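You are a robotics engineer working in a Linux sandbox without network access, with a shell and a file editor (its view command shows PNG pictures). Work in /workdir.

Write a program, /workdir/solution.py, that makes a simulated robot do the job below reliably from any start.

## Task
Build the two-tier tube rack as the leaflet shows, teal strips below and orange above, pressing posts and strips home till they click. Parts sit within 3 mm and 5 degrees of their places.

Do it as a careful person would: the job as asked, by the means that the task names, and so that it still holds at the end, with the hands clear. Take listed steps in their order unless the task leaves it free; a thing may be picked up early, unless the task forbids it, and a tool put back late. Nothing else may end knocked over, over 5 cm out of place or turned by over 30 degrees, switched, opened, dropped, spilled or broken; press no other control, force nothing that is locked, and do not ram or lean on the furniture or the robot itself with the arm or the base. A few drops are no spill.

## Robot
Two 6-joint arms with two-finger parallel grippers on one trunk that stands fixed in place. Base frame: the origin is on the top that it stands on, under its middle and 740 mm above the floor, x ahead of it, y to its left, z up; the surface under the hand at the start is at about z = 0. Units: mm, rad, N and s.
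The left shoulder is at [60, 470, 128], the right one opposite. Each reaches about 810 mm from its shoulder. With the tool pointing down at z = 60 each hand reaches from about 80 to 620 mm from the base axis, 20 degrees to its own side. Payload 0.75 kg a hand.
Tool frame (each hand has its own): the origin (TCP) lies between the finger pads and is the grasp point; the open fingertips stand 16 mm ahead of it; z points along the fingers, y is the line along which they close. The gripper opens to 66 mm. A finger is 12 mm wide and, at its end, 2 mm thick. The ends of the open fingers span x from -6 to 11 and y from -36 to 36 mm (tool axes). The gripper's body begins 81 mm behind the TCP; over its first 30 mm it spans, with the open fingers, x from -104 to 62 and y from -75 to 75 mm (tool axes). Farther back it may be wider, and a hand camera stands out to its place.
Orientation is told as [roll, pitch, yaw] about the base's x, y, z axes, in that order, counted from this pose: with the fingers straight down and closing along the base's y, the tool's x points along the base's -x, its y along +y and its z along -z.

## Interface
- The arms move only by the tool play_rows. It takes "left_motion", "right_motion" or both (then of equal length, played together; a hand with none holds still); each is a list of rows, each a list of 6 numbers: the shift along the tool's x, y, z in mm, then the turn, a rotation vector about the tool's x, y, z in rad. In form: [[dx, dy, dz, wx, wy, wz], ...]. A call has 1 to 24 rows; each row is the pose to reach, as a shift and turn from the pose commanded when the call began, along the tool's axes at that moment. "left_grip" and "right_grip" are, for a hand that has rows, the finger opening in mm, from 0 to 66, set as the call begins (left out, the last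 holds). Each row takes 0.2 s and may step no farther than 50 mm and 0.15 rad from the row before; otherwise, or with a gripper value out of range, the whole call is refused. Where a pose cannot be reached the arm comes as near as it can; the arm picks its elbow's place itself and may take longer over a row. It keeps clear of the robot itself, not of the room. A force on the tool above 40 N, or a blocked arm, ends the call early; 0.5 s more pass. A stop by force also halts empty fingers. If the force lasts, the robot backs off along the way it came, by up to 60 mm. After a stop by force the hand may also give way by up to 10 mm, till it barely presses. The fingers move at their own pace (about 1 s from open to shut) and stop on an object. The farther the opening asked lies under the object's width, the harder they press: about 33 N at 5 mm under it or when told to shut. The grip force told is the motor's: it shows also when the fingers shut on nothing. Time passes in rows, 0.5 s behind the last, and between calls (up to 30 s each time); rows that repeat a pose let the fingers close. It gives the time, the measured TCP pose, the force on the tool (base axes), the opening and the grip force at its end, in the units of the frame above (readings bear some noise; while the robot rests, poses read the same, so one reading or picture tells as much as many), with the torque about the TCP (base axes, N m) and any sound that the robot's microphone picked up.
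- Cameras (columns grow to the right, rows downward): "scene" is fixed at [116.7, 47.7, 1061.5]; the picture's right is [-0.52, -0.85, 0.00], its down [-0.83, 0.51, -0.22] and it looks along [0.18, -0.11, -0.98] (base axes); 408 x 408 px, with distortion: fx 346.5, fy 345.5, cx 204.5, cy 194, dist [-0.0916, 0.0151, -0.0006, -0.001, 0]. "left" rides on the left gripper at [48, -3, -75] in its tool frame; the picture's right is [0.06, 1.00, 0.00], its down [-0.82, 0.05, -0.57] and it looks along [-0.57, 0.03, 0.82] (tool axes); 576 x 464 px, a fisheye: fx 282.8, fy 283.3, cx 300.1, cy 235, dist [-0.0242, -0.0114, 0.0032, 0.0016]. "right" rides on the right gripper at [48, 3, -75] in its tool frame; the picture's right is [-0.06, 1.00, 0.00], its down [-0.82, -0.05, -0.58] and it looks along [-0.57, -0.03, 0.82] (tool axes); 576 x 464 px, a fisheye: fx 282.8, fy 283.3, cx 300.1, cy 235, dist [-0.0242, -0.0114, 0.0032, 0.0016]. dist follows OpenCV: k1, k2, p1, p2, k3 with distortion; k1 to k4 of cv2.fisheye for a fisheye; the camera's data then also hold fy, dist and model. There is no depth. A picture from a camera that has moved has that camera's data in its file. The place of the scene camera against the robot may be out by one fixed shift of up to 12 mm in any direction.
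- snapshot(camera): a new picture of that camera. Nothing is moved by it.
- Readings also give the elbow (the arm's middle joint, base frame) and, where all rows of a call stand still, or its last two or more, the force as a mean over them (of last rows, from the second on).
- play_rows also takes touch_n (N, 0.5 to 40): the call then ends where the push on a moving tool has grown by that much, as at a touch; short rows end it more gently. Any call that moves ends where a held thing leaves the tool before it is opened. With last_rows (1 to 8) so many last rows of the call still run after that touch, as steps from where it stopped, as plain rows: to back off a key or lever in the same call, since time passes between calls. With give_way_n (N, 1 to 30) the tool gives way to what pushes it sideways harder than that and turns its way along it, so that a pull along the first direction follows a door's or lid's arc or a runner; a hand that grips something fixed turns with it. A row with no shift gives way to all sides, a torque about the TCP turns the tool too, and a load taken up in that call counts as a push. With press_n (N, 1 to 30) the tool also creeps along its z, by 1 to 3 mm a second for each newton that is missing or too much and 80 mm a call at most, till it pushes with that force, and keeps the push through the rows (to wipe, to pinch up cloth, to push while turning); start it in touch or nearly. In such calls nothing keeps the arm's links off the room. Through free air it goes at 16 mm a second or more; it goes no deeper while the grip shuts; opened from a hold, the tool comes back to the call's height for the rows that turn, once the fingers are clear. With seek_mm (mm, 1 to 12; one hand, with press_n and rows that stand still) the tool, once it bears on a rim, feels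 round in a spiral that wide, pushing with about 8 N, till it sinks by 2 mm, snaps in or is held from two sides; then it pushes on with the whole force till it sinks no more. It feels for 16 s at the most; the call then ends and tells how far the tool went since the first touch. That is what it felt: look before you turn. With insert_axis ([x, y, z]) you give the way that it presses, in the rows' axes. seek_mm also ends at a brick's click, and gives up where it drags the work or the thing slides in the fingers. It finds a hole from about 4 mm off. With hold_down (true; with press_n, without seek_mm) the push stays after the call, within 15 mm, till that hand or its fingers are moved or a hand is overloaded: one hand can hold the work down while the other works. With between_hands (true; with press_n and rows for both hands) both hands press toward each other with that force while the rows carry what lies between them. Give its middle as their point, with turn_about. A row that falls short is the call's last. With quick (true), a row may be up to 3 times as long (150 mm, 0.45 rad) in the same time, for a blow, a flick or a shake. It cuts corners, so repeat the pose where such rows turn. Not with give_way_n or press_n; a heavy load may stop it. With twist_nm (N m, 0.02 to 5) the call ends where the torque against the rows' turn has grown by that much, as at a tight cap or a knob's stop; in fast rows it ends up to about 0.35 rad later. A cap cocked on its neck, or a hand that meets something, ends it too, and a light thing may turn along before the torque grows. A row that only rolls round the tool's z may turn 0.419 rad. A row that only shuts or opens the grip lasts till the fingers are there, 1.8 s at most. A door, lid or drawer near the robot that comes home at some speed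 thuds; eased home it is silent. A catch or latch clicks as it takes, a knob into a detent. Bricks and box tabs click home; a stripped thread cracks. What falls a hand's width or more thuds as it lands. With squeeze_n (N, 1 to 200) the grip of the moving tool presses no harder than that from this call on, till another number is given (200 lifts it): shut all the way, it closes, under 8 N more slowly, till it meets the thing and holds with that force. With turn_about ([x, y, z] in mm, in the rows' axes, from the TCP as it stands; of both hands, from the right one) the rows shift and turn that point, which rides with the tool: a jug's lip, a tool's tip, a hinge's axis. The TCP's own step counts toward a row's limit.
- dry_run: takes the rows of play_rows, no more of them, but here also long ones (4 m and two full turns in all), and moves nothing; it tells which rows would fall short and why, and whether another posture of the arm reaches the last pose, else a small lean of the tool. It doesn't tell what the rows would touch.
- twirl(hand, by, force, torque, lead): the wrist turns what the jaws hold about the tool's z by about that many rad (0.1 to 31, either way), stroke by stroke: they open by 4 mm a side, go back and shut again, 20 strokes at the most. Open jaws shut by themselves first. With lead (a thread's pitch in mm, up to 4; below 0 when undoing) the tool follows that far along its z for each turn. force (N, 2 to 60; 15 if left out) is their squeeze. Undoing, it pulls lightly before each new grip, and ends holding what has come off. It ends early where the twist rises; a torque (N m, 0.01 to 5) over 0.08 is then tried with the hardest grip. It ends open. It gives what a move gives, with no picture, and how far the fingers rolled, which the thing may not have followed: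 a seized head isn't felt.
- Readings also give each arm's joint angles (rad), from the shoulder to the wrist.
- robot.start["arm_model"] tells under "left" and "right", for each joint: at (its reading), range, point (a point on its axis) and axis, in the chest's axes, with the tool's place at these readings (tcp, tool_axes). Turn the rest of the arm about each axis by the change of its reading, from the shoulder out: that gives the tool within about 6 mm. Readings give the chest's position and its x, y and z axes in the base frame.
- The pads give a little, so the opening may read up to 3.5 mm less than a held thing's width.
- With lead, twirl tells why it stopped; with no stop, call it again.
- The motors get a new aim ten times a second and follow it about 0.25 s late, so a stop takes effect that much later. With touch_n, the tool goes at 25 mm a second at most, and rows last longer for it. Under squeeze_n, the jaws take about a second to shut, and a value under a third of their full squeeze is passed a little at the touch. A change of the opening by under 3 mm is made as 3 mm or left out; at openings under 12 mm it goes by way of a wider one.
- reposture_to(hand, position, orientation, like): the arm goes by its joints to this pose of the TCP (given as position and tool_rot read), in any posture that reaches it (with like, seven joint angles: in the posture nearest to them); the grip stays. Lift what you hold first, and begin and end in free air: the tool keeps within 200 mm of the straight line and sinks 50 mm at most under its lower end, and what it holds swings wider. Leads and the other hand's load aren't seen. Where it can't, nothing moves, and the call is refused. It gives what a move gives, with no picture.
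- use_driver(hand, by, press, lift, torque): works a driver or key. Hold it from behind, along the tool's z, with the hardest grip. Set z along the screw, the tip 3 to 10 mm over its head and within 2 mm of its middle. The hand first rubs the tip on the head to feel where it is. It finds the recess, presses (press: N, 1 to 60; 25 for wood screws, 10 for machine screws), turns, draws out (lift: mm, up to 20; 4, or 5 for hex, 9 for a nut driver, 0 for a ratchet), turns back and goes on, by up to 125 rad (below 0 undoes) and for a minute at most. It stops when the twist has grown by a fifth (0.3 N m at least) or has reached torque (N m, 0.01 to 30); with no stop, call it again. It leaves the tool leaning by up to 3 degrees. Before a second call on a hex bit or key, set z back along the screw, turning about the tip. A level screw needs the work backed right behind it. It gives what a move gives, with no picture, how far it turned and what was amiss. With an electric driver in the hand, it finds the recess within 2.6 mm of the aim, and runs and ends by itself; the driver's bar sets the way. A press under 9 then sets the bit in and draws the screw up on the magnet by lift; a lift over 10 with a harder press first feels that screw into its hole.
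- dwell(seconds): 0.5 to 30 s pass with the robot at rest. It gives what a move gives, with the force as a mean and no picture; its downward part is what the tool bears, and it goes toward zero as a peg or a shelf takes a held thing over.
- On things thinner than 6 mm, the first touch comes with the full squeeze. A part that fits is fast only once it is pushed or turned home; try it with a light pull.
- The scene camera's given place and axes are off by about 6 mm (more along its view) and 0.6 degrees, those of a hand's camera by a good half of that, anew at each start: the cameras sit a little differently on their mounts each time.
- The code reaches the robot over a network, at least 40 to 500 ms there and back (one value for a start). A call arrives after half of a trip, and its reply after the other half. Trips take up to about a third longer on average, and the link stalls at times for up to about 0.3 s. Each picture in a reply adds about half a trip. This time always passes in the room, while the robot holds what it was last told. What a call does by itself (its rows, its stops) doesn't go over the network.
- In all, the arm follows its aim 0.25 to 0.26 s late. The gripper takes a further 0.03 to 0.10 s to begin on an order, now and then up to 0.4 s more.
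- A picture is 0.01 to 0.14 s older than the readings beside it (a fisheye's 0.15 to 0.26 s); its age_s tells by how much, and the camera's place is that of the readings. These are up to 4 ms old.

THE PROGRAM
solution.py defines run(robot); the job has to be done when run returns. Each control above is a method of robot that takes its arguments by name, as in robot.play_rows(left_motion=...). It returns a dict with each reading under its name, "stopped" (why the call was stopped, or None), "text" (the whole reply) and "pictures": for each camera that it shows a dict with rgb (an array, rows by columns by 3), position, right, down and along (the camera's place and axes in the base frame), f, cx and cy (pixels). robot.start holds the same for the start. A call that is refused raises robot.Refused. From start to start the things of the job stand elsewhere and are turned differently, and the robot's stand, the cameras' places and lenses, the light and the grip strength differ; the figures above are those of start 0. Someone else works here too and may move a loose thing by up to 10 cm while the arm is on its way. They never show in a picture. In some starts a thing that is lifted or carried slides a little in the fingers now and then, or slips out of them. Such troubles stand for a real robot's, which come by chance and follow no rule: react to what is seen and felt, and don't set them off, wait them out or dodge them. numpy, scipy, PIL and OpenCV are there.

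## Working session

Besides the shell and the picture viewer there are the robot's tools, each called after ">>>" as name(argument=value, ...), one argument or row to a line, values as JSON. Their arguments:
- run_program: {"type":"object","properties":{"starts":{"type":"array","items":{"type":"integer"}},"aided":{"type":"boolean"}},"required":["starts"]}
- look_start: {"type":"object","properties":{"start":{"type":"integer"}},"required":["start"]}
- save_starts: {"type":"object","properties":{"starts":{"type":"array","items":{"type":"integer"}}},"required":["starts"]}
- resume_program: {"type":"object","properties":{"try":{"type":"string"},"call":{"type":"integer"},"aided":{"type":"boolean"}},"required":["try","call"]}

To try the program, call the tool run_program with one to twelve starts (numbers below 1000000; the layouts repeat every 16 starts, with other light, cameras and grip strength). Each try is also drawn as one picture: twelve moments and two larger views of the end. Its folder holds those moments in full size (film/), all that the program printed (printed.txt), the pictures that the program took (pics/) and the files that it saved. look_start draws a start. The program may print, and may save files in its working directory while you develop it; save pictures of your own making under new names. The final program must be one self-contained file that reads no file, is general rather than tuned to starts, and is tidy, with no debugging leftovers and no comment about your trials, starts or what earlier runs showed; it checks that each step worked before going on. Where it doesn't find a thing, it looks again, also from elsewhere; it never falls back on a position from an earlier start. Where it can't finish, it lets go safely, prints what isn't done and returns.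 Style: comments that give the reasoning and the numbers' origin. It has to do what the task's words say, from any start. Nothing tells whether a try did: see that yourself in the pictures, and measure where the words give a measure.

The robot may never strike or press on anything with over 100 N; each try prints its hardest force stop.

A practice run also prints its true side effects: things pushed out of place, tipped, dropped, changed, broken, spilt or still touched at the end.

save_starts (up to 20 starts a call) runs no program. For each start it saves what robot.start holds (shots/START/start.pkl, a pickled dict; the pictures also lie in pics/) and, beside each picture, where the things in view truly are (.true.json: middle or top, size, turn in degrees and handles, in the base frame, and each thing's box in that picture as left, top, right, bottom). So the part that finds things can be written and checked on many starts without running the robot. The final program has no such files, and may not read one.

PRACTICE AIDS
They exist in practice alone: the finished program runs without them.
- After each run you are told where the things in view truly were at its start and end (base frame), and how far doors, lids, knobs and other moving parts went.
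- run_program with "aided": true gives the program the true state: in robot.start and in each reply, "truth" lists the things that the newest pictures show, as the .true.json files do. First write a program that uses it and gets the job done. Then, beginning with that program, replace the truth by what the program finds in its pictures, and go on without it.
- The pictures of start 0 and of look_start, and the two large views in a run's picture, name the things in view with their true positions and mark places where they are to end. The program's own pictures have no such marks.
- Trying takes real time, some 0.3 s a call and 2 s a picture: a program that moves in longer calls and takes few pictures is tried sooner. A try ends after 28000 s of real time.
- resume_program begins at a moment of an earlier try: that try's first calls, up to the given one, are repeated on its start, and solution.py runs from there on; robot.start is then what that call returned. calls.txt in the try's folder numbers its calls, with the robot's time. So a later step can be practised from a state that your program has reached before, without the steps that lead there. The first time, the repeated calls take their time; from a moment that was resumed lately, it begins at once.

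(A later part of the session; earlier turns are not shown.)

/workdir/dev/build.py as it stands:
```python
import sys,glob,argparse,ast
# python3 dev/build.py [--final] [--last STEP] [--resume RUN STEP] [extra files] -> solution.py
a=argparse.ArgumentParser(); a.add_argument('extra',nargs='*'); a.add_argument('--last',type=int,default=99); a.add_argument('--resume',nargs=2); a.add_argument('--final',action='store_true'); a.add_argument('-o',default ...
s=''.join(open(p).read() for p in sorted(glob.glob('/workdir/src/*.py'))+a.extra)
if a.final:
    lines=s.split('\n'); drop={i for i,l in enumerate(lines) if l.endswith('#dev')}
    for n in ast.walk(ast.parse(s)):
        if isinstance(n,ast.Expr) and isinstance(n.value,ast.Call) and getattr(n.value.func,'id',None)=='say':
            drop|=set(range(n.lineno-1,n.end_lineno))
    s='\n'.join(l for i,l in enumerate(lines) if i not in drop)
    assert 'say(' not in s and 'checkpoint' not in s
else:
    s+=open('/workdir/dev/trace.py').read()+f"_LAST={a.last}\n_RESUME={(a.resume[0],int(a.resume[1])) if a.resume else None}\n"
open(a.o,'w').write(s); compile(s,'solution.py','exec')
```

```bash
cd /workdir && cat src/f_plan.py; head -30 /tmp/final.py
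```

```text
# ---------------------------------------------------------------- keeping clear

def disc(radius):
    return cv2.getStructuringElement(cv2.MORPH_ELLIPSE, (2 * int(radius / CELL) + 1,) * 2)


def cells_of(points):
    return np.clip(np.rint((points[..., :2] - GROUND[0, 0]) / CELL).astype(int), 0, np.array(GROUND.shape[:2]) - 1)


def paint(heights, a, b, half):
    """Raises the heights within `half` of the line from a to b to that line."""
    a, b = np.asarray(a, float), np.asarray(b, float)
    low, high = cells_of(np.minimum(a, b) - half), cells_of(np.maximum(a, b) + half) + 1
    window = np.s_[low[0]:high[0], low[1]:high[1]]
    offset, along = GROUND[window] - a[:2], (b - a)[:2]
    share = np.clip(offset @ along / (along @ along + 1e-6), 0, 1)
    near = np.linalg.norm(offset - share[..., None] * along, axis=-1) <= half
    heights[window] = np.maximum(heights[window], near * (a[2] + share * (b[2] - a[2])))


def paint_thing(heights, kind, place):
    half = LENGTH[kind] / 2
    if abs(place[2, 0]) > 0.8:
        top = apply(place, np.sign(place[2, 0]) * half * X)
        paint(heights, top, top, 7)
    elif kind in RODS:
        paint(heights, *apply(place, [(-half, 0, 0), (half, 0, 0)]) + 5 * Z, 5.5)
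    else:
        low = (half - 9, 9.5, RAIL_TOP) if kind == "rail" else (half - 9, 9.5, 8.1)
        high = (PIN_Y, 3, 34) if kind == "rail" else (23, 5, 13.7)
        for x, width, top in (low, high):
            paint(heights, *apply(place, [(-x, 0, top), (x, 0, top)]), width)


def furniture(views):
    """The heights of walls, leaflet and the robot's own feet, and where wood (cradles, post block) stands."""
    bare, wood, seen = np.zeros((3,) + GROUND.shape[:2], np.float32)
    for view in views:
        _, red, blue, valid = np.moveaxis(cv2.blur(view.image, (5, 5)), -1, 0)
        valid = valid > 0.99
        bare[view.crop] += valid & ((red + blue < -0.06) & (red - blue < 0.2) | (red > 0.45))   # or an orange strip
        wood[view.crop] += valid & (red > 0.1) & (blue < -0.25) & (red < 0.45)
        seen[view.crop] += valid
    bare = cv2.morphologyEx((bare > 0.3 * seen).astype(np.uint8), cv2.MORPH_OPEN, disc(8))
    bare = cv2.morphologyEx(bare, cv2.MORPH_CLOSE, disc(16)) > 0
    wood = cv2.morphologyEx((wood > 0.45 * seen).astype(np.uint8), cv2.MORPH_OPEN, disc(6))
    x, y = np.moveaxis(GROUND, -1, 0)
    # Where the green table ends ahead, a leaflet leans back; where it ends at a side, something tall stands.
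    last_x = np.where(bare, x, 520).max(0, initial=520)
    heights = np.clip(1.6 * (x - last_x), 0, 300).astype(np.float32)
    heights[y < np.where(bare, y, -570).min(1, keepdims=True, initial=-570)] = 600
    heights[(y > 530) & (x > 250)] = 350
    paint(heights, (0, 0, 600), (-60, 0, 600), 50)      # the pole between the arms
    for side in SIGN:
        foot = shoulder_of(side) * [1, 1, 0]
        paint(heights, foot + 14 * Z, foot + 14 * Z, 108)
        paint(heights, foot + 85 * Z, foot + 85 * Z, 100)
        paint(heights, foot + 170 * Z, foot + 170 * Z - 60 * X, 62)
    return heights, cv2.morphologyEx(wood, cv2.MORPH_CLOSE, disc(10)) > 0


class Relief:
    """The heights of all that stands on the table, widened by 2, 8 and 20 mm. Going straight up is always free."""

    def __init__(self, heights):
        self.levels = [cv2.dilate(heights, disc(radius)) for radius in (2, 8, 20)]

    def depths(self, points):
        """For each set of points, how far its deepest one is under each of the three reliefs."""
        at = cells_of(points)
        at = at[..., 0] * GROUND.shape[1] + at[..., 1]
        return [np.maximum(level.ravel()[at] - np.maximum(points[..., 2], 0), 0).max(-1) for level in self.levels]

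    def cost(self, points):
        touch, close, near = self.depths(points)
        return (6 * np.minimum(touch / 2, 1) + 0.3 * np.minimum(touch, 60) + 2 * np.minimum(close / 8, 1)
                + np.minimum(near / 20, 1) + 1.5 * np.maximum(0.5 - points[..., 2].min(-1), 0))


def hand_points(opening):
    """Points on the hand, in tool axes, as one hand's camera shows the other. The fingers flare backward."""
    back = np.array([0, 4, 9, 16, 26, 38, 52, 66.0])[:, None]
    parts = [np.hstack([x + dx * back, k * (opening / 2 + y + dy * back), TIP - back])
             for k in (1, -1) for x, dx in ((-1.6, -0.41), (3.3, -0.05), (8.3, 0.31))
             for y, dy in ((0, 0.1), (1.7, 0.42))]
    return np.concatenate(parts + [
        grid_of([-19, -6, 8, 21], np.linspace(-75, 75, 12), [-81]),     # the crossbar that the fingers slide on
        grid_of([-19, 21], np.linspace(-75, 75, 7), [-103]),
        grid_of([-36, 38], [-20, 0, 20], [-85, -135]),
        grid_of([-104, -90, -76, -62], [-25, -8, 8, 25], [-107]),       # the housing opposite the camera
        grid_of([-110], [-25, 0, 25], [-130]),
        grid_of([48, 66], [-12, 0, 12], [-66, -88]),                    # the camera
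        grid_of([-32, 0, 32], [-34, 34], [-160, -200])])


def arm_points(arm, tools, q, carried):
    """Points carried by the tool, with some under the forearm, for a stack of tool poses and their readings."""
    elbow = arm.shoulder + UPPER_ARM * pointing(q[:, 0], q[:, 1])
    along = pointing(q[:, 0], q[:, 1] + q[:, 2])
    forearm = elbow[:, None] + np.linspace(100, FOREARM, 7)[:, None] * along[:, None] - 42 * Z
    return np.concatenate([apply(tools, carried), forearm], 1)


def strain(arm, q):
    slack = arm.slack(q)
    return np.where(slack > 0, 3 * np.maximum(1 - slack / 0.2, 0) ** 2, np.inf)


def foot_room(arm, q, carried):
    """The robot keeps its hand, as the readings place it, out of a cylinder round its foot (sized with dry_run)."""
    hands = Rotation.from_euler("ZY", np.c_[q[:, 0], q[:, 1] + q[:, 2]]) * Rotation.from_euler("ZYZ", q[:, 3:])
    wrists = UPPER_ARM * pointing(q[:, 0], q[:, 1]) + FOREARM * pointing(q[:, 0], q[:, 1] + q[:, 2])
    x, y, z = np.moveaxis(wrists[:, None] + (carried + HAND * Z) @ hands.inv().as_matrix(), -1, 0)
    return np.maximum(np.hypot(x, y) - 112, z + arm.shoulder[2] - 87).min(1)


def pose_costs(arm, tools, opening, relief, lift):
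    """For tool poses that must be reached from `lift` above: a cost for lack of room and for joints near their ends."""
    q, hand = arm.joints(tools), hand_points(opening)
    cost = np.maximum(strain(arm, q), strain(arm, arm.joints(shifted(tools, lift * Z))))
    ok = np.isfinite(cost)
    if ok.any():
        cost[ok] += relief.cost(arm_points(arm, tools[ok], q[ok], hand))
    folded = ok & (q[:, 2] > 2)
    if folded.any():
        cost[folded] += 0.06 * np.maximum(18 - foot_room(arm, q[folded], hand), 0) ** 2
    return cost


# ---------------------------------------------------------------- choosing a grasp

LIFT = 45.0     # straight up by this much frees a part from the block, the cradle or the rack


def grasp(tilt, along, depth, height=0.0):
    """The tool in a part's axes, leaning by `tilt`, with the point (along, 0, height) `depth` behind the fingertips."""
    R = rot_y(-tilt) @ DOWN
    return pose((along, 0, height) - R @ [3.3, 0, TIP - depth], R)


def post_grasps():
    """A standing post is held near its top, the hand leaning to the side on which the camera still looks down at
    the rack. At about 29 degrees the camera would look along the post and not see its lower end."""
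    for lean, depth in grid_of(np.radians([-12, 0, 10, 18, 39, 46, 54, 62]), [3.5, 9]):
        dislike = ((lean - 0.15) / 0.5) ** 2 + 3 * (depth < 5)
        yield grasp(np.pi / 2 - lean, 20 - POST_LENGTH / 2, depth), dislike, 12, 26, True


def bar_grasps(kind):
    """Beyond 40 degrees of lean, the gripper's body would meet the table."""
    for tilt in np.radians([0, 10, -10, 20, -20, 30, -30, 40, -40]):
        corner = 5 * abs(np.sin(tilt))      # a leaning fingertip's lower corner is this far under its middle
        lean = (tilt / (0.5 if kind == "tube" else 0.4)) ** 2
        if kind == "tube":
            for along, (under, shallow) in product((0, 20, -20, 40, -40, 65, -65), ((9, 0), (5.2, 0.5), (3.8, 2))):
                depth = (under - corner) / np.cos(tilt)
                yield grasp(tilt, along, depth), lean + (along / 32) ** 2 + shallow, 12, 24, True
        elif kind == "rail":    # by the solid part under its pockets
            for along, turn in product((0, 14, -14, 28, -28, 50, -50, 68, -68), (0, np.pi)):
                yield (pose(rotation=rot_z(turn)) @ grasp(tilt, along, 0, 3 + corner), lean + min((along / 14) ** 2, 5),
                       19.9, 33, abs(along) < 30)
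        else:
            # By the rib, opened by less than the whole width: the tips come to rest on the shoulders beside it.
            for along in (0, 10, -10, 18, -18):
                yield grasp(tilt, along, 0, 8.7 + corner), lean + (along / 14) ** 2, 11.2, 16.5, True
            # Where there is no room for that: by the ends of the rib, or by a flat end of the strip.
            yield pose(rotation=rot_z(np.pi / 2)) @ grasp(tilt, 0, 0, 8.7 + corner), lean + 3, 55.6, 66, False
            for along in (45, -45, 64, -64):
                yield grasp(tilt, along, 0, 3 + corner), lean + 4, 19.9, 33, False


class Grasps:
    """The ways to hold a kind of part: the tool's poses in its axes; what speaks against each (leaning, holding off
    the middle, holding shallowly); the width held and the opening on the way there; and whether the hold is firm
    enough to seat the part, or only serves to lay it elsewhere."""

    def __init__(self, kind):
        ways = post_grasps() if kind == "post" else bar_grasps(kind)
        self.poses, self.dislike, self.widths, self.openings, self.firm = map(np.array, zip(*ways))


def turns_for(kind):
    """The turns that leave a part as it is, and what speaks against holding it so."""
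    ends = [np.eye(3)] if kind == "rail" else [np.eye(3), rot_z(np.pi)]
    rolls = {"tube": np.radians([0, 9, -9, 18, -18, 27, -27]), "post": np.arange(24) * np.pi / 12}.get(kind, [0.0])
    return (np.array([pose(rotation=rot_x(roll) @ end) for end in ends for roll in rolls]),
            np.array([(roll / 0.25) ** 2 * (kind == "tube") for _ in ends for roll in rolls]))


GRASPS = {kind: Grasps(kind) for kind in PIECES}
TURNS = {kind: turns_for(kind) for kind in PIECES}


def upright(kind, place):
    """A part's place; a lying rod's is rolled so that its z points up."""
    along = place[:3, 0]
    if kind not in RODS or abs(along[2]) > 0.8:
        return place
    across = unit(np.cross(Z, along))
    return pose(place[:3, 3], np.column_stack([along, across, np.cross(along, across)]))


def holds(arms, kind, place, relief, seated=False):
    """For each arm, and each grasp of a part at this place, the best of the part's equal poses: (costs, poses)."""
    (turns, dislike), grasps = TURNS[kind], GRASPS[kind]
    places, found = upright(kind, place) @ turns, {}
    for arm in arms:
        costs = np.full((len(grasps.poses), len(turns)), np.inf)
        for opening in set(grasps.openings):
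            group = (grasps.openings == opening) & (grasps.firm | (not seated))
            if group.any():
                tools = (places[None] @ grasps.poses[group, None]).reshape(-1, 4, 4)
                costs[group] = pose_costs(arm, tools, opening, relief, LIFT).reshape(-1, len(turns)) + dislike
        found[arm] = costs.min(1), places[costs.argmin(1)]
    return found


class Plan:
    """The best way to move a part, given the holds at both ends: the arm, the grasp, and the part's two poses."""

    def __init__(self, thing, starts, ends, seat=None):
        grasps = GRASPS[thing.kind]
        costs = {arm: starts[arm][0] + ends[arm][0] + grasps.dislike + thing.misses for arm in starts}
        self.arm = min(costs, key=lambda arm: costs[arm].min())
        i = costs[self.arm].argmin()
        self.thing, self.ends, self.seat, self.cost = thing, ends, seat, costs[self.arm][i]
        self.grasp, self.source, self.target = grasps.poses[i], starts[self.arm][1][i], ends[self.arm][1][i]
        self.width, self.opening = grasps.widths[i], grasps.openings[i]


def grasps_across(length):
    """Grasps for a bar that rests on any side, the fingertips down at its x axis; and what speaks against them."""
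    ways = grid_of(np.linspace(-0.27, 0.27, 7) * length, [0, 0.3, -0.3, 0.6, -0.6], [0, np.pi])
    poses = [pose(rotation=rot_z(turn)) @ grasp(tilt, along, 0, 5 * abs(np.sin(tilt))) for along, tilt, turn in ways]
    return np.array(poses), (ways / [0.15 * length, 0.5, np.inf]) ** 2 @ np.ones(3)


class Tipping:
    """The ways to turn a part over its lower edge on the side k.

    A strip is pushed there by its upper side, with the fingers shut and leaning back, for they flare. A rail would
    only slide: it is pinched by a pin, and the hand turns with it.
    """

    def __init__(self, kind, k, corners):
        self.pinched, side = kind == "rail", corners[:, 1].max()
        pivot = k * (k * corners[corners[:, 2] < 0.5, 1]).max() * Y
        if self.pinched:
            touches, self.opening, sweep = [(x, -k * (side + 3.5), 4.5) for x in (PIN_Y, -PIN_Y)], 28, 1.2
            leans, headings = (0.5, 0.35, 0.65), (np.pi / 2, -np.pi / 2)
        else:
            height = corners[:, 2].max() - 4.5
            touches, self.opening, sweep = [(0, -k * side, height)], 0, np.arctan2(side + k * pivot[1], height) + 0.45
            leans, headings = (0.4, 0.2, 0), (0, np.pi)
        hands = [rot_x(k * lean) @ rot_z(heading) @ DOWN for lean, heading in product(leans, headings)]
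        steps = [(-8 * k * Y, np.eye(3))]
        steps += [(2.5 * self.pinched * angle * Z, rot_x(-k * angle)) for angle in np.linspace(0, sweep, 8)]
        tips = [[pose(pivot + shift + turn @ (touch - pivot), turn @ R if self.pinched else R) for shift, turn in steps]
                for R, touch in product(hands, touches)]
        self.ways = np.array(tips) @ pose(-FINGERTIPS[0])
        self.landing = pivot + (10 if self.pinched else 7) * k * Y

    def best(self, arm, place, relief):
        """The cost and the tool's poses of the best way, with the part at this place; the first ones are preferred."""
        costs = pose_costs(arm, place @ self.ways.reshape(-1, 4, 4), self.opening, relief, 20)
        costs = costs.reshape(len(self.ways), -1).max(1)
        way = (costs + np.linspace(0, 1, len(costs))).argmin()
        return costs[way], place @ self.ways[way]


# ---------------------------------------------------------------- ways and viewpoints

def raised(arm, q, by):
    """Readings with the tool higher by so much; where the arm is too short for that, it draws the hand in."""
    T = shifted(arm.true_pose(q), by * Z)
    inward = unit((arm.shoulder - T[:3, 3]) * [1, 1, 0])
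    readings = arm.joints(np.array([shifted(T, inward * d) for d in np.arange(0, 200, 4)]))
    return arm.off_wall(np.clip(readings[np.argmax(readings[:, 2] > JOINT_LOW[2])], JOINT_LOW, JOINT_HIGH))


def way_to(arm, goal, relief, carried):
    """Readings that lead up, across and down to the goal, no higher than is needed to stay well clear."""
    def swept(way):
        return arm_points(arm, np.array([arm.true_pose(q) for q in way]), np.array(way), carried)

    ends = arm.q, goal
    lows = swept(ends)[..., 2].min(1)
    # A longer way also keeps above any lying part (34 mm), for it may have been moved.
    floor = 44 if np.linalg.norm(step_to(*map(arm.true_pose, ends))[:3]) > 120 else 14
    best = None
    for level in np.arange(min(lows), 330, 20):
        up, down = [[raised(arm, q, h) for h in np.linspace(0, level - low, int((level - low) / 30) + 2)]
                    if level > low else [q] for q, low in zip(ends, lows)]
        count = int(np.abs(up[-1] - down[-1]) @ [30, 30, 25, 10, 12, 8]) + 2
        points = swept([arm.off_wall(q) for q in np.linspace(up[-1], down[-1], count)])
        # Near a wall the ends themselves are within the margin; no height helps there.
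        _, close, near = relief.depths(points - 14 * Z)
        risk = (close.max() + np.where(near < 150, near, 0).max() + max(floor - points[..., 2].min(), 0)
                + relief.depths(swept(up + down))[0].max())
        if best is None or risk < best[0] - 1:
            # The arm trails its command, so it is given a row's time to reach each corner.
            best = risk, up[1:] + up[1:][-1:] + arm.swing_way(up[-1], down[-1]) + down[1:][-1:] + down[-2::-1]
        if risk == 0:
            break
    return best[1]


def vantage(arm, points, near, relief, carried, opening, rng, distance, aim):
    """Readings close to `near` at which the camera shows most of the points; each call draws other candidates.

    It is to look along `aim`, the more strictly the longer that is.
    """
    count = 3000
    turns = Rotation.from_rotvec(rng.normal(size=(count, 3)) * rng.uniform(0.02, 0.5, (count, 1))).as_matrix()
    tools = np.tile(np.eye(4), (count, 1, 1))
    tools[:, :3, :3] = turns @ arm.true_pose(near)[:3, :3]
    # The camera sees from 12 degrees on its own side of the tool's z to 25 on the other, and on between the fingers.
    sight = unit(np.column_stack([rng.uniform(-0.7, 0.1, count), rng.normal(0, 0.12, count), np.ones(count)]))
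    ranges = distance * rng.uniform(0.8, 1.7, count)
    ahead = sight * ranges[:, None] + arm.mount[:3, 3]
    tools[:, :3, 3] = points.mean(0) - np.einsum("nij,nj->ni", tools[:, :3, :3], ahead)
    q = arm.joints(tools)
    ok = arm.slack(q) > 0.02
    if not ok.any():
        return None
    tools, q, ranges = tools[ok], q[ok], ranges[ok]
    cameras = tools @ arm.mount
    rays = points - cameras[:, None, :3, 3]
    uv = arm.lens.pixels(rays @ cameras[:, :3, :3])
    shown = arm.lens.inside(uv, 22) & (arm.lens.colours(uv, finger_mask(arm.lens, arm.mount, opening - 6)) == 0)
    cost = (14 * (1 - shown.mean(1)) + np.abs(q - near) @ [3, 2, 2, 2.5, 2.5, 1.5] + 2 * ranges / distance
            + 0.3 * strain(arm, q) - unit(rays.mean(1)) @ aim
            + 5 * relief.cost(arm_points(arm, tools, q, carried) - 22 * Z))
    return q[cost.argmin()]
"""Builds the two-tier tube rack in the leaflet's order: five tubes, two teal strips, four posts, two upper rails,
five tubes, two orange strips.

The joints are soft and their readings are off by degrees, while the fits leave about a millimetre. So nothing is
done by the readings alone. The hand cameras survey the table; models of the parts are fitted to the edges in close
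pictures, of a part just before it is gripped, and of the held part and the rack together just before they meet; and
each picture of the rack also calibrates the arm. What error is left is found by touch.

A post or strip counts as built in when it has clicked, a tube or rail when a picture shows it in its seat. A part
that has been moved, has slid or has fallen is looked for and taken again. Units: mm, rad, N.
"""

from itertools import product

import cv2
import numpy as np
from scipy.optimize import linear_sum_assignment
from scipy.spatial.transform import Rotation


# ---------------------------------------------------------------- poses

def pose(position=(0, 0, 0), rotation=None):
    T = np.eye(4)
    T[:3, 3] = position
    if rotation is not None:
        T[:3, :3] = rotation
    return T
```

>>> run_program(
  starts=[114,115,116,117,118,119,120,121,122,123,124,125],
  aided=true,
)

```text
start 114: the program ran to its end; ended at 1225 s after 985 calls; force stops 0; side effects: none; picture: runs/029_start114/film.png
truly, at the start (base frame, mm): white rack base middle [420.0, 5.0, 20.0], turned -93.0 degrees; long bright tube middle [229.0, 233.0, 22.0], turned -88.0 degrees; long bright tube middle [166.0, 128.0, 6.0], turned 93.0 degrees; long bright tube middle [318.0, 327.0, 21.0], turned -85.0 degrees; long bright tube middle [257.0, 306.0, 22.0], turned 92.0 degrees; long bright tube middle [513.0, 319.0, 6.0], turned 92.0 degrees; long bright tube middle [61.0, -233.0, 10.0], turned 164.0 degrees; long bright tube middle [193.0, -249.0, 22.0], turned -85.0 degrees; long bright tube middle [217.0, -7.0, 6.0], turned -90.0 degrees; long bright tube middle [255.0, -243.0, 22.0], turned -85.0 degrees; long bright tube middle [531.0,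 -268.0, 19.0], turned -93.0 degrees; black side rail middle [421.0, 264.0, 17.0], turned 6.0 degrees; black side rail middle [413.0, -251.0, 17.0], turned 10.0 degrees; short bright post middle [327.0, -415.0, 71.0], turned 52.0 degrees; short bright post middle [364.0, -443.0, 71.0], turned 52.0 degrees; short bright post middle [400.0, -472.0, 71.0], turned 52.0 degrees
truly, at the end (base frame, mm): white rack base middle [420.0, 6.0, 20.0], turned -93.0 degrees; long bright tube middle [392.0, 8.0, 136.0], turned 87.0 degrees; long bright tube middle [420.0, 6.0, 137.0], turned -93.0 degrees; long bright tube middle [475.0, 2.0, 24.0], turned -93.0 degrees; long bright tube middle [448.0, 4.0, 136.0], turned 87.0 degrees; long bright tube middle [448.0, 4.0, 24.0], turned 87.0 degrees; long bright tube middle [364.0, 9.0, 24.0], turned -93.0 degrees; long bright tube middle [364.0, 9.0, 137.0], turned 87.0 degrees; long bright tube middle [392.0, 7.0, 24.0], turned 87.0 degrees; long bright tube middle [476.0, 3.0, 137.0], turned 87.0 degrees; long bright tube middle [420.0, 6.0, 24.0], turned -93.0 degrees; black side rail middle [426.0, 110.0, 135.0], turned -93.0 degrees; black side rail middle [414.0, -99.0, 135.0], turned 87.0 degrees; short bright post middle [512.0, 106.0, 71.0], turned -160.0 degrees; short bright post middle [338.0, 115.0, 71.0], turned -137.0 degrees; short bright post middle [501.0, -104.0, 71.0], turned -138.0 degrees
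The rack is built.

start 115: the program ran to its end; ended at 1187 s after 881 calls; force stops 0; side effects: none; picture: runs/029_start115/film.png
truly, at the start (base frame, mm): white rack base middle [386.0, 10.0, 20.0], turned -87.0 degrees; long bright tube middle [252.0, 294.0, 22.0], turned -85.0 degrees; long bright tube middle [543.0, 161.0, 11.0], turned 101.0 degrees; long bright tube middle [314.0, 300.0, 22.0], turned -85.0 degrees; long bright tube middle [181.0, 180.0, 6.0], turned -77.0 degrees; long bright tube middle [375.0, 305.0, 22.0], turned -85.0 degrees; long bright tube middle [263.0, -244.0, 22.0], turned -102.0 degrees; long bright tube middle [293.0, -251.0, 22.0], turned -102.0 degrees; long bright tube middle [324.0, -257.0, 22.0], turned -102.0 degrees; long bright tube middle [486.0, -378.0, 6.0], turned -93.0 degrees; long bright tube middle [287.0, -499.0, 6.0], turned 169.0 degrees; black side rail middle [444.0, 281.0, 17.0], turned 0.0 degrees; black side rail middle [167.0, -238.0, 17.0], turned -17.0 degrees; short bright post middle [289.0, -408.0, 71.0], turned 90.0 degrees; short bright post middle [335.0, -407.0, 71.0], turned 90.0 degrees; short bright post middle [381.0, -407.0, 71.0], turned 90.0 degrees
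truly, at the end (base frame, mm): white rack base middle [385.0, 9.0, 20.0], turned -87.0 degrees; long bright tube middle [386.0, 8.0, 24.0], turned 93.0 degrees; long bright tube middle [414.0, 10.0, 24.0], turned 93.0 degrees; long bright tube middle [414.0, 11.0, 136.0], turned -87.0 degrees; long bright tube middle [329.0, 7.0, 24.0], turned 93.0 degrees; long bright tube middle [441.0, 11.0, 24.0], turned 93.0 degrees; long bright tube middle [442.0, 12.0, 136.0], turned -87.0 degrees; long bright tube middle [386.0, 10.0, 136.0], turned 93.0 degrees; long bright tube middle [357.0, 8.0, 136.0], turned -87.0 degrees; long bright tube middle [357.0, 9.0, 24.0], turned 93.0 degrees; long bright tube middle [330.0, 7.0, 136.0], turned -87.0 degrees; black side rail middle [380.0, 114.0, 135.0], turned -87.0 degrees; black side rail middle [391.0, -96.0, 135.0], turned 93.0 degrees; short bright post middle [467.0, 119.0, 71.0], turned -165.0 degrees; short bright post middle [293.0, 110.0, 71.0], turned 137.0 degrees; short bright post middle [304.0, -100.0, 71.0], turned 155.0 degrees
The rack is built.

start 116: the program ran to its end; ended at 1344 s after 947 calls; force stops 0; side effects: none; picture: runs/029_start116/film.png
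truly, at the start (base frame, mm): white rack base middle [373.0, -14.0, 20.0], turned -87.0 degrees; long bright tube middle [127.0, 247.0, 6.0], turned 42.0 degrees; long bright tube middle [256.0, 292.0, 22.0], turned -110.0 degrees; long bright tube middle [286.0, 281.0, 22.0], turned -110.0 degrees; long bright tube middle [315.0, 270.0, 22.0], turned -110.0 degrees; long bright tube middle [526.0, 343.0, 14.0], turned 67.0 degrees; long bright tube middle [81.0, -200.0, 9.0], turned -43.0 degrees; long bright tube middle [166.0, -14.0, 6.0], turned 135.0 degrees; long bright tube middle [325.0, -519.0, 6.0], turned 7.0 degrees; long bright tube middle [262.0, -276.0, 22.0], turned -103.0 degrees; long bright tube middle [478.0, -289.0, 14.0], turned -180.0 degrees; black side rail middle [426.0, 308.0, 17.0], turned 2.0 degrees; black side rail middle [550.0, -464.0, 17.0], turned -146.0 degrees; short bright post middle [306.0, -426.0, 71.0], turned 85.0 degrees; short bright post middle [352.0, -430.0, 71.0], turned 85.0 degrees; short bright post middle [398.0, -434.0, 71.0], turned 85.0 degrees
truly, at the end (base frame, mm): white rack base middle [374.0, -14.0, 20.0], turned -87.0 degrees; long bright tube middle [318.0, -18.0, 24.0], turned 93.0 degrees; long bright tube middle [346.0, -15.0, 136.0], turned 93.0 degrees; long bright tube middle [317.0, -16.0, 136.0], turned -87.0 degrees; long bright tube middle [429.0, -9.0, 136.0], turned -87.0 degrees; long bright tube middle [374.0, -14.0, 24.0], turned -87.0 degrees; long bright tube middle [402.0, -11.0, 24.0], turned -87.0 degrees; long bright tube middle [346.0, -14.0, 24.0], turned 93.0 degrees; long bright tube middle [402.0, -12.0, 136.0], turned -87.0 degrees; long bright tube middle [374.0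, -15.0, 136.0], turned -87.0 degrees; long bright tube middle [429.0, -12.0, 24.0], turned 93.0 degrees; black side rail middle [368.0, 91.0, 135.0], turned -87.0 degrees; black side rail middle [380.0, -119.0, 135.0], turned 93.0 degrees; short bright post middle [467.0, -114.0, 71.0], turned 9.0 degrees; short bright post middle [293.0, -123.0, 71.0], turned 144.0 degrees; short bright post middle [281.0, 86.0, 71.0], turned 45.0 degrees
The rack is built.

start 117: the program ran to its end; ended at 1176 s after 764 calls; force stops 0; side effects: none; picture: runs/029_start117/film.png
truly, at the start (base frame, mm): white rack base middle [366.0, 17.0, 20.0], turned -89.0 degrees; long bright tube middle [211.0, 281.0, 6.0], turned 93.0 degrees; long bright tube middle [288.0, 276.0, 22.0], turned -94.0 degrees; long bright tube middle [319.0, 274.0, 22.0], turned -94.0 degrees; long bright tube middle [173.0, 287.0, 6.0], turned -94.0 degrees; long bright tube middle [523.0, 333.0, 18.0], turned 93.0 degrees; long bright tube middle [491.0, -295.0, 6.0], turned 85.0 degrees; long bright tube middle [284.0, -245.0, 22.0], turned -87.0 degrees; long bright tube middle [152.0, -101.0, 6.0], turned -116.0 degrees; long bright tube middle [221.0, -360.0, 6.0], turned -94.0 degrees; long bright tube middle [377.0, -240.0, 22.0], turned -87.0 degrees; black side rail middle [439.0, 262.0, 17.0], turned -3.0 degrees; black side rail middle [436.0, -263.0, 17.0], turned -2.0 degrees; short bright post middle [287.0, -413.0, 71.0], turned 79.0 degrees; short bright post middle [332.0, -422.0, 71.0], turned 79.0 degrees; short bright post middle [377.0, -431.0, 71.0], turned 79.0 degrees
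truly, at the end (base frame, mm): white rack base middle [366.0, 17.0, 20.0], turned -89.0 degrees; long bright tube middle [422.0, 18.0, 136.0], turned 91.0 degrees; long bright tube middle [338.0, 17.0, 136.0], turned 91.0 degrees; long bright tube middle [394.0, 16.0, 136.0], turned -89.0 degrees; long bright tube middle [394.0, 16.0, 24.0], turned 91.0 degrees; long bright tube middle [366.0, 16.0, 24.0], turned -89.0 degrees; long bright tube middle [338.0, 17.0, 24.0], turned -89.0 degrees; long bright tube middle [310.0, 15.0, 136.0], turned -89.0 degrees; long bright tube middle [422.0, 17.0, 24.0], turned -89.0 degrees; long bright tube middle [366.0, 17.0, 136.0], turned 91.0 degrees; long bright tube middle [310.0, 14.0, 24.0], turned -89.0 degrees; black side rail middle [363.0, 122.0, 135.0], turned -89.0 degrees; black side rail middle [368.0, -89.0, 135.0], turned 91.0 degrees; short bright post middle [451.0, 123.0, 71.0], turned -174.0 degrees; short bright post middle [277.0, 120.0, 71.0], turned 67.0 degrees; short bright post middle [455.0, -87.0, 71.0], turned 34.0 degrees
The rack is built.

start 118: the program ran to its end; ended at 1410 s after 838 calls; force stops 0; side effects: none; picture: runs/029_start118/film.png
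truly, at the start (base frame, mm): white rack base middle [390.0, -97.0, 20.0], turned -95.0 degrees; long bright tube middle [248.0, 170.0, 22.0], turned -90.0 degrees; long bright tube middle [194.0, 189.0, 6.0], turned 103.0 degrees; long bright tube middle [310.0, 170.0, 22.0], turned -90.0 degrees; long bright tube middle [341.0, 170.0, 22.0], turned -90.0 degrees; long bright tube middle [516.0, 258.0, 6.0], turned 92.0 degrees; long bright tube middle [153.0, -97.0, 6.0], turned 123.0 degrees; long bright tube middle [470.0, -566.0, 11.0], turned -97.0 degrees; long bright tube middle [263.0, -357.0, 22.0], turned -86.0 degrees; long bright tube middle [111.0, -294.0, 6.0], turned 37.0 degrees; long bright tube middle [519.0, -476.0, 6.0], turned 87.0 degrees; black side rail middle [428.0, 210.0, 17.0], turned -2.0 degrees; black side rail middle [396.0, -386.0, 17.0], turned 8.0 degrees; short bright post middle [220.0, -540.0, 71.0], turned 91.0 degrees; short bright post middle [266.0, -539.0, 71.0], turned 91.0 degrees; short bright post middle [311.0, -538.0, 71.0], turned 91.0 degrees
truly, at the end (base frame, mm): white rack base middle [390.0, -96.0, 20.0], turned -95.0 degrees; long bright tube middle [390.0, -96.0, 136.0], turned -95.0 degrees; long bright tube middle [446.0, -100.0, 136.0], turned 85.0 degrees; long bright tube middle [334.0, -92.0, 136.0], turned -95.0 degrees; long bright tube middle [363.0, -94.0, 136.0], turned -95.0 degrees; long bright tube middle [334.0, -92.0, 24.0], turned 85.0 degrees; long bright tube middle [445.0, -101.0, 24.0], turned 85.0 degrees; long bright tube middle [363.0, -93.0, 24.0], turned 85.0 degrees; long bright tube middle [419.0, -98.0, 136.0], turned 85.0 degrees; long bright tube middle [390.0, -95.0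, 24.0], turned 85.0 degrees; long bright tube middle [418.0, -98.0, 24.0], turned 85.0 degrees; black side rail middle [399.0, 8.0, 135.0], turned -95.0 degrees; black side rail middle [382.0, -201.0, 135.0], turned 85.0 degrees; short bright post middle [295.0, -194.0, 71.0], turned 176.0 degrees; short bright post middle [468.0, -208.0, 71.0], turned 175.0 degrees; short bright post middle [312.0, 15.0, 71.0], turned 23.0 degrees
The rack is built.

start 119: the program ran to its end; ended at 1196 s after 825 calls; force stops 0; side effects: none; picture: runs/029_start119/film.png
truly, at the start (base frame, mm): white rack base middle [369.0, -54.0, 20.0], turned -86.0 degrees; long bright tube middle [170.0, 181.0, 10.0], turned -130.0 degrees; long bright tube middle [279.0, 220.0, 22.0], turned -85.0 degrees; long bright tube middle [310.0, 222.0, 22.0], turned -85.0 degrees; long bright tube middle [341.0, 225.0, 22.0], turned -85.0 degrees; long bright tube middle [372.0, 227.0, 22.0], turned -85.0 degrees; long bright tube middle [200.0, -192.0, 6.0], turned -77.0 degrees; long bright tube middle [186.0, -453.0, 6.0], turned 80.0 degrees; long bright tube middle [310.0, -320.0, 22.0], turned -90.0 degrees; long bright tube middle [588.0, -447.0, 14.0], turned -52.0 degrees; long bright tube middle [372.0, -320.0, 22.0], turned -90.0 degrees; black side rail middle [474.0, 206.0, 17.0], turned -24.0 degrees; black side rail middle [430.0, -310.0, 17.0], turned 0.0 degrees; short bright post middle [255.0, -481.0, 71.0], turned 89.0 degrees; short bright post middle [301.0, -482.0, 71.0], turned 89.0 degrees; short bright post middle [347.0, -483.0, 71.0], turned 89.0 degrees
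truly, at the end (base frame, mm): white rack base middle [369.0, -55.0, 20.0], turned -86.0 degrees; long bright tube middle [398.0, -54.0, 24.0], turned -86.0 degrees; long bright tube middle [314.0, -60.0, 136.0], turned -86.0 degrees; long bright tube middle [369.0, -56.0, 136.0], turned 94.0 degrees; long bright tube middle [341.0, -56.0, 136.0], turned -86.0 degrees; long bright tube middle [398.0, -52.0, 137.0], turned -86.0 degrees; long bright tube middle [369.0, -54.0, 24.0], turned 94.0 degrees; long bright tube middle [425.0, -50.0, 136.0], turned -86.0 degrees; long bright tube middle [341.0, -58.0, 24.0], turned -86.0 degrees; long bright tube middle [425.0, -52.0, 24.0], turned 94.0 degrees; long bright tube middle [314.0, -60.0, 24.0], turned 94.0 degrees; black side rail middle [361.0, 50.0, 135.0], turned -86.0 degrees; black side rail middle [377.0, -160.0, 135.0], turned 94.0 degrees; short bright post middle [448.0, 56.0, 71.0], turned -164.0 degrees; short bright post middle [464.0, -153.0, 71.0], turned -12.0 degrees; short bright post middle [290.0, -166.0, 71.0], turned -17.0 degrees
The rack is built.

start 120: the program ran to its end; ended at 1051 s after 854 calls; force stops 0; side effects: none; picture: runs/029_start120/film.png
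truly, at the start (base frame, mm): white rack base middle [355.0, -60.0, 20.0], turned -88.0 degrees; long bright tube middle [151.0, -23.0, 6.0], turned -128.0 degrees; long bright tube middle [521.0, 264.0, 6.0], turned 126.0 degrees; long bright tube middle [112.0, 175.0, 10.0], turned -127.0 degrees; long bright tube middle [275.0, 263.0, 22.0], turned -71.0 degrees; long bright tube middle [304.0, 273.0, 22.0], turned -71.0 degrees; long bright tube middle [248.0, -320.0, 22.0], turned -90.0 degrees; long bright tube middle [200.0, -418.0, 6.0], turned -95.0 degrees; long bright tube middle [524.0, -337.0, 18.0], turned 78.0 degrees; long bright tube middle [341.0, -320.0, 22.0], turned -90.0 degrees; long bright tube middle [372.0, -320.0, 22.0], turned -90.0 degrees; black side rail middle [392.0, 230.0, 17.0], turned 1.0 degrees; black side rail middle [436.0, -346.0, 17.0], turned -4.0 degrees; short bright post middle [374.0, -546.0, 71.0], turned 103.0 degrees; short bright post middle [418.0, -536.0, 71.0], turned 103.0 degrees; short bright post middle [463.0, -525.0, 71.0], turned 103.0 degrees
truly, at the end (base frame, mm): white rack base middle [355.0, -60.0, 20.0], turned -88.0 degrees; long bright tube middle [383.0, -60.0, 24.0], turned 92.0 degrees; long bright tube middle [300.0, -63.0, 24.0], turned -88.0 degrees; long bright tube middle [327.0, -60.0, 24.0], turned -88.0 degrees; long bright tube middle [328.0, -62.0, 136.0], turned -88.0 degrees; long bright tube middle [299.0, -63.0, 136.0], turned 92.0 degrees; long bright tube middle [355.0, -61.0, 136.0], turned -88.0 degrees; long bright tube middle [383.0, -60.0, 136.0], turned 92.0 degrees; long bright tube middle [355.0, -59.0, 24.0], turned 92.0 degrees; long bright tube middle [412.0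, -59.0, 136.0], turned -88.0 degrees; long bright tube middle [411.0, -57.0, 24.0], turned 92.0 degrees; black side rail middle [352.0, 45.0, 135.0], turned -88.0 degrees; black side rail middle [360.0, -165.0, 135.0], turned 92.0 degrees; short bright post middle [438.0, 48.0, 71.0], turned 169.0 degrees; short bright post middle [264.0, 41.0, 71.0], turned -57.0 degrees; short bright post middle [446.0, -162.0, 71.0], turned -164.0 degrees
The rack is built.

start 121: the program ran to its end; ended at 1165 s after 831 calls; force stops 0; side effects: none; picture: runs/029_start121/film.png
truly, at the start (base frame, mm): white rack base middle [351.0, -16.0, 20.0], turned 177.0 degrees; long bright tube middle [248.0, 270.0, 22.0], turned -90.0 degrees; long bright tube middle [501.0, 226.0, 6.0], turned -88.0 degrees; long bright tube middle [310.0, 270.0, 22.0], turned -90.0 degrees; long bright tube middle [423.0, 284.0, 6.0], turned 96.0 degrees; long bright tube middle [372.0, 270.0, 22.0], turned -90.0 degrees; long bright tube middle [161.0, -185.0, 6.0], turned 95.0 degrees; long bright tube middle [214.0, -303.0, 6.0], turned -92.0 degrees; long bright tube middle [310.0, -270.0, 22.0], turned -90.0 degrees; long bright tube middle [574.0, -347.0, 6.0], turned 122.0 degrees; long bright tube middle [372.0, -270.0, 22.0], turned -90.0 degrees; black side rail middle [172.0, 262.0, 17.0], turned -174.0 degrees; black side rail middle [434.0, -289.0, 17.0], turned 2.0 degrees; short bright post middle [293.0, -483.0, 71.0], turned 106.0 degrees; short bright post middle [337.0, -471.0, 71.0], turned 106.0 degrees; short bright post middle [381.0, -459.0, 71.0], turned 106.0 degrees
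truly, at the end (base frame, mm): white rack base middle [351.0, -16.0, 20.0], turned 177.0 degrees; long bright tube middle [354.0, 12.0, 136.0], turned 177.0 degrees; long bright tube middle [354.0, 11.0, 24.0], turned 177.0 degrees; long bright tube middle [356.0, 39.0, 136.0], turned 177.0 degrees; long bright tube middle [352.0, -16.0, 24.0], turned -3.0 degrees; long bright tube middle [355.0, 39.0, 24.0], turned 177.0 degrees; long bright tube middle [350.0, -44.0, 24.0], turned 177.0 degrees; long bright tube middle [349.0, -44.0, 136.0], turned 177.0 degrees; long bright tube middle [349.0, -72.0, 136.0], turned -3.0 degrees; long bright tube middle [348.0, -72.0, 24.0], turned -3.0 degrees; long bright tube middle [351.0, -16.0, 136.0], turned -3.0 degrees; black side rail middle [246.0, -10.0, 135.0], turned -3.0 degrees; black side rail middle [456.0, -22.0, 135.0], turned 177.0 degrees; short bright post middle [242.0, -97.0, 71.0], turned -75.0 degrees; short bright post middle [451.0, -109.0, 71.0], turned -62.0 degrees; short bright post middle [251.0, 77.0, 71.0], turned -34.0 degrees
The rack is built.

start 122: the program ran to its end; ended at 1593 s after 945 calls; force stops 0; side effects: none; picture: runs/029_start122/film.png
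truly, at the start (base frame, mm): white rack base middle [277.0, 22.0, 20.0], turned -1.0 degrees; long bright tube middle [206.0, 300.0, 22.0], turned -93.0 degrees; long bright tube middle [237.0, 299.0, 22.0], turned -93.0 degrees; long bright tube middle [268.0, 297.0, 22.0], turned -93.0 degrees; long bright tube middle [469.0, 249.0, 6.0], turned 87.0 degrees; long bright tube middle [330.0, 294.0, 22.0], turned -93.0 degrees; long bright tube middle [293.0, -272.0, 22.0], turned -100.0 degrees; long bright tube middle [212.0, -207.0, 6.0], turned 33.0 degrees; long bright tube middle [354.0, -283.0, 22.0], turned -100.0 degrees; long bright tube middle [574.0, -393.0, 12.0], turned 86.0 degrees; long bright tube middle [474.0, -410.0, 6.0], turned 90.0 degrees; black side rail middle [382.0, 306.0, 17.0], turned -3.0 degrees; black side rail middle [477.0, -3.0, 17.0], turned 153.0 degrees; short bright post middle [197.0, -466.0, 71.0], turned 86.0 degrees; short bright post middle [243.0, -469.0, 71.0], turned 86.0 degrees; short bright post middle [289.0, -471.0, 71.0], turned 86.0 degrees
truly, at the end (base frame, mm): white rack base middle [277.0, 22.0, 20.0], turned -1.0 degrees; long bright tube middle [278.0, 22.0, 136.0], turned 179.0 degrees; long bright tube middle [276.0, 23.0, 24.0], turned -1.0 degrees; long bright tube middle [279.0, 78.0, 136.0], turned 179.0 degrees; long bright tube middle [277.0, 78.0, 24.0], turned 179.0 degrees; long bright tube middle [279.0, 51.0, 136.0], turned -1.0 degrees; long bright tube middle [277.0, -33.0, 136.0], turned 179.0 degrees; long bright tube middle [277.0, -6.0, 24.0], turned -1.0 degrees; long bright tube middle [276.0, -5.0, 136.0], turned 179.0 degrees; long bright tube middle [277.0, -33.0, 24.0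], turned 179.0 degrees; long bright tube middle [278.0, 50.0, 24.0], turned 179.0 degrees; black side rail middle [382.0, 20.0, 135.0], turned 179.0 degrees; black side rail middle [172.0, 25.0, 135.0], turned -1.0 degrees; short bright post middle [173.0, 111.0, 71.0], turned 24.0 degrees; short bright post middle [170.0, -63.0, 71.0], turned 69.0 degrees; short bright post middle [380.0, -66.0, 71.0], turned -66.0 degrees
The rack is built.

start 123: the program ran to its end; ended at 1051 s after 801 calls; force stops 0; side effects: none; picture: runs/029_start123/film.png
truly, at the start (base frame, mm): white rack base middle [351.0, -10.0, 20.0], turned -92.0 degrees; long bright tube middle [384.0, 269.0, 22.0], turned -97.0 degrees; long bright tube middle [293.0, 295.0, 22.0], turned -97.0 degrees; long bright tube middle [323.0, 291.0, 22.0], turned -97.0 degrees; long bright tube middle [354.0, 287.0, 22.0], turned -97.0 degrees; long bright tube middle [552.0, 156.0, 6.0], turned -88.0 degrees; long bright tube middle [259.0, -267.0, 22.0], turned -92.0 degrees; long bright tube middle [290.0, -269.0, 22.0], turned -92.0 degrees; long bright tube middle [321.0, -270.0, 22.0], turned -92.0 degrees; long bright tube middle [203.0, -305.0, 6.0], turned -95.0 degrees; long bright tube middle [534.0, -152.0, 13.0], turned 100.0 degrees; black side rail middle [107.0, 206.0, 17.0], turned 158.0 degrees; black side rail middle [430.0, -260.0, 17.0], turned 0.0 degrees; short bright post middle [364.0, -453.0, 71.0], turned 66.0 degrees; short bright post middle [406.0, -472.0, 71.0], turned 66.0 degrees; short bright post middle [448.0, -491.0, 71.0], turned 66.0 degrees
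truly, at the end (base frame, mm): white rack base middle [351.0, -9.0, 20.0], turned -93.0 degrees; long bright tube middle [295.0, -7.0, 136.0], turned 88.0 degrees; long bright tube middle [295.0, -7.0, 24.0], turned 87.0 degrees; long bright tube middle [351.0, -10.0, 24.0], turned 87.0 degrees; long bright tube middle [380.0, -10.0, 136.0], turned 87.0 degrees; long bright tube middle [323.0, -9.0, 136.0], turned -93.0 degrees; long bright tube middle [379.0, -11.0, 24.0], turned -93.0 degrees; long bright tube middle [407.0, -12.0, 136.0], turned -93.0 degrees; long bright tube middle [351.0, -8.0, 136.0], turned 87.0 degrees; long bright tube middle [407.0, -11.0, 24.0], turned 87.0 degrees; long bright tube middle [323.0, -7.0, 24.0], turned 88.0 degrees; black side rail middle [356.0, 96.0, 135.0], turned -93.0 degrees; black side rail middle [346.0, -114.0, 135.0], turned 87.0 degrees; short bright post middle [442.0, 92.0, 71.0], turned 120.0 degrees; short bright post middle [433.0, -118.0, 71.0], turned 1.0 degrees; short bright post middle [259.0, -110.0, 71.0], turned -56.0 degrees
The rack is built.

start 124: the program ran to its end; ended at 1111 s after 822 calls; force stops 0; side effects: none; picture: runs/029_start124/film.png
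truly, at the start (base frame, mm): white rack base middle [399.0, -14.0, 20.0], turned 93.0 degrees; long bright tube middle [248.0, 271.0, 22.0], turned -91.0 degrees; long bright tube middle [279.0, 270.0, 22.0], turned -91.0 degrees; long bright tube middle [219.0, 27.0, 6.0], turned 97.0 degrees; long bright tube middle [181.0, 309.0, 6.0], turned 88.0 degrees; long bright tube middle [372.0, 268.0, 22.0], turned -91.0 degrees; long bright tube middle [342.0, -493.0, 6.0], turned 175.0 degrees; long bright tube middle [271.0, -273.0, 22.0], turned -91.0 degrees; long bright tube middle [302.0, -274.0, 22.0], turned -91.0 degrees; long bright tube middle [151.0, -215.0, 6.0], turned -70.0 degrees; long bright tube middle [450.0, -251.0, 19.0], turned 27.0 degrees; black side rail middle [431.0, 291.0, 17.0], turned -8.0 degrees; black side rail middle [518.0, -369.0, 17.0], turned -93.0 degrees; short bright post middle [276.0, -435.0, 71.0], turned 90.0 degrees; short bright post middle [322.0, -435.0, 71.0], turned 90.0 degrees; short bright post middle [368.0, -435.0, 71.0], turned 90.0 degrees
truly, at the end (base frame, mm): white rack base middle [399.0, -14.0, 20.0], turned 93.0 degrees; long bright tube middle [456.0, -11.0, 136.0], turned -87.0 degrees; long bright tube middle [344.0, -16.0, 136.0], turned 93.0 degrees; long bright tube middle [371.0, -15.0, 24.0], turned -87.0 degrees; long bright tube middle [343.0, -17.0, 24.0], turned -87.0 degrees; long bright tube middle [428.0, -12.0, 136.0], turned -87.0 degrees; long bright tube middle [400.0, -15.0, 136.0], turned 93.0 degrees; long bright tube middle [456.0, -11.0, 24.0], turned 93.0 degrees; long bright tube middle [371.0, -16.0, 136.0], turned -87.0 degrees; long bright tube middle [400.0,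 -15.0, 24.0], turned 93.0 degrees; long bright tube middle [427.0, -13.0, 24.0], turned -87.0 degrees; black side rail middle [395.0, 91.0, 135.0], turned -87.0 degrees; black side rail middle [405.0, -119.0, 135.0], turned 93.0 degrees; short bright post middle [481.0, 95.0, 71.0], turned -173.0 degrees; short bright post middle [317.0, -123.0, 71.0], turned -22.0 degrees; short bright post middle [491.0, -115.0, 71.0], turned -65.0 degrees
The rack is built.

start 125: the program ran to its end; ended at 1477 s after 955 calls; force stops 0; side effects: none; picture: runs/029_start125/film.png
truly, at the start (base frame, mm): white rack base middle [410.0, -35.0, 20.0], turned -179.0 degrees; long bright tube middle [98.0, 222.0, 10.0], turned -29.0 degrees; long bright tube middle [531.0, 344.0, 11.0], turned -59.0 degrees; long bright tube middle [242.0, 227.0, 22.0], turned -87.0 degrees; long bright tube middle [273.0, 228.0, 22.0], turned -87.0 degrees; long bright tube middle [304.0, 230.0, 22.0], turned -87.0 degrees; long bright tube middle [165.0, -300.0, 10.0], turned -169.0 degrees; long bright tube middle [198.0, -114.0, 6.0], turned -99.0 degrees; long bright tube middle [587.0, -399.0, 14.0], turned -176.0 degrees; long bright tube middle [348.0, -275.0, 22.0], turned -89.0 degrees; long bright tube middle [215.0, -456.0, 6.0], turned 91.0 degrees; black side rail middle [409.0, 220.0, 17.0], turned -8.0 degrees; black side rail middle [430.0, -260.0, 17.0], turned 0.0 degrees; short bright post middle [289.0, -448.0, 71.0], turned 62.0 degrees; short bright post middle [329.0, -470.0, 71.0], turned 62.0 degrees; short bright post middle [370.0, -492.0, 71.0], turned 62.0 degrees
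truly, at the end (base frame, mm): white rack base middle [409.0, -36.0, 20.0], turned -179.0 degrees; long bright tube middle [408.0, -7.0, 24.0], turned -179.0 degrees; long bright tube middle [410.0, 20.0, 24.0], turned -179.0 degrees; long bright tube middle [408.0, -7.0, 136.0], turned 1.0 degrees; long bright tube middle [410.0, -36.0, 136.0], turned -179.0 degrees; long bright tube middle [410.0, 20.0, 137.0], turned 1.0 degrees; long bright tube middle [411.0, -92.0, 24.0], turned 1.0 degrees; long bright tube middle [409.0, -64.0, 24.0], turned -179.0 degrees; long bright tube middle [410.0, -36.0, 24.0], turned -179.0 degrees; long bright tube middle [411.0, -91.0, 136.0], turned 1.0 degrees; long bright tube middle [411.0, -64.0, 137.0], turned 1.0 degrees; black side rail middle [515.0, -34.0, 135.0], turned -179.0 degrees; black side rail middle [304.0, -37.0, 135.0], turned 1.0 degrees; short bright post middle [513.0, 53.0, 71.0], turned 167.0 degrees; short bright post middle [305.0, -124.0, 71.0], turned 32.0 degrees; short bright post middle [515.0, -121.0, 71.0], turned 92.0 degrees
The rack is built.
```

```bash
cd /workdir && python3 dev/build.py --final && wc solution.py && awk 'length>120' solution.py | wc -l; grep -n "say(\|#dev\|checkpoint\|open(\|pickle\|truth\|start [0-9]" solution.py | head; python3 -m pyflakes solution.py 2>/dev/null | head; md5sum solution.py
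```

```text
  2705  18909 143571 solution.py
0
ab618b59586a56dfaff746b219ca32e8  solution.py
```

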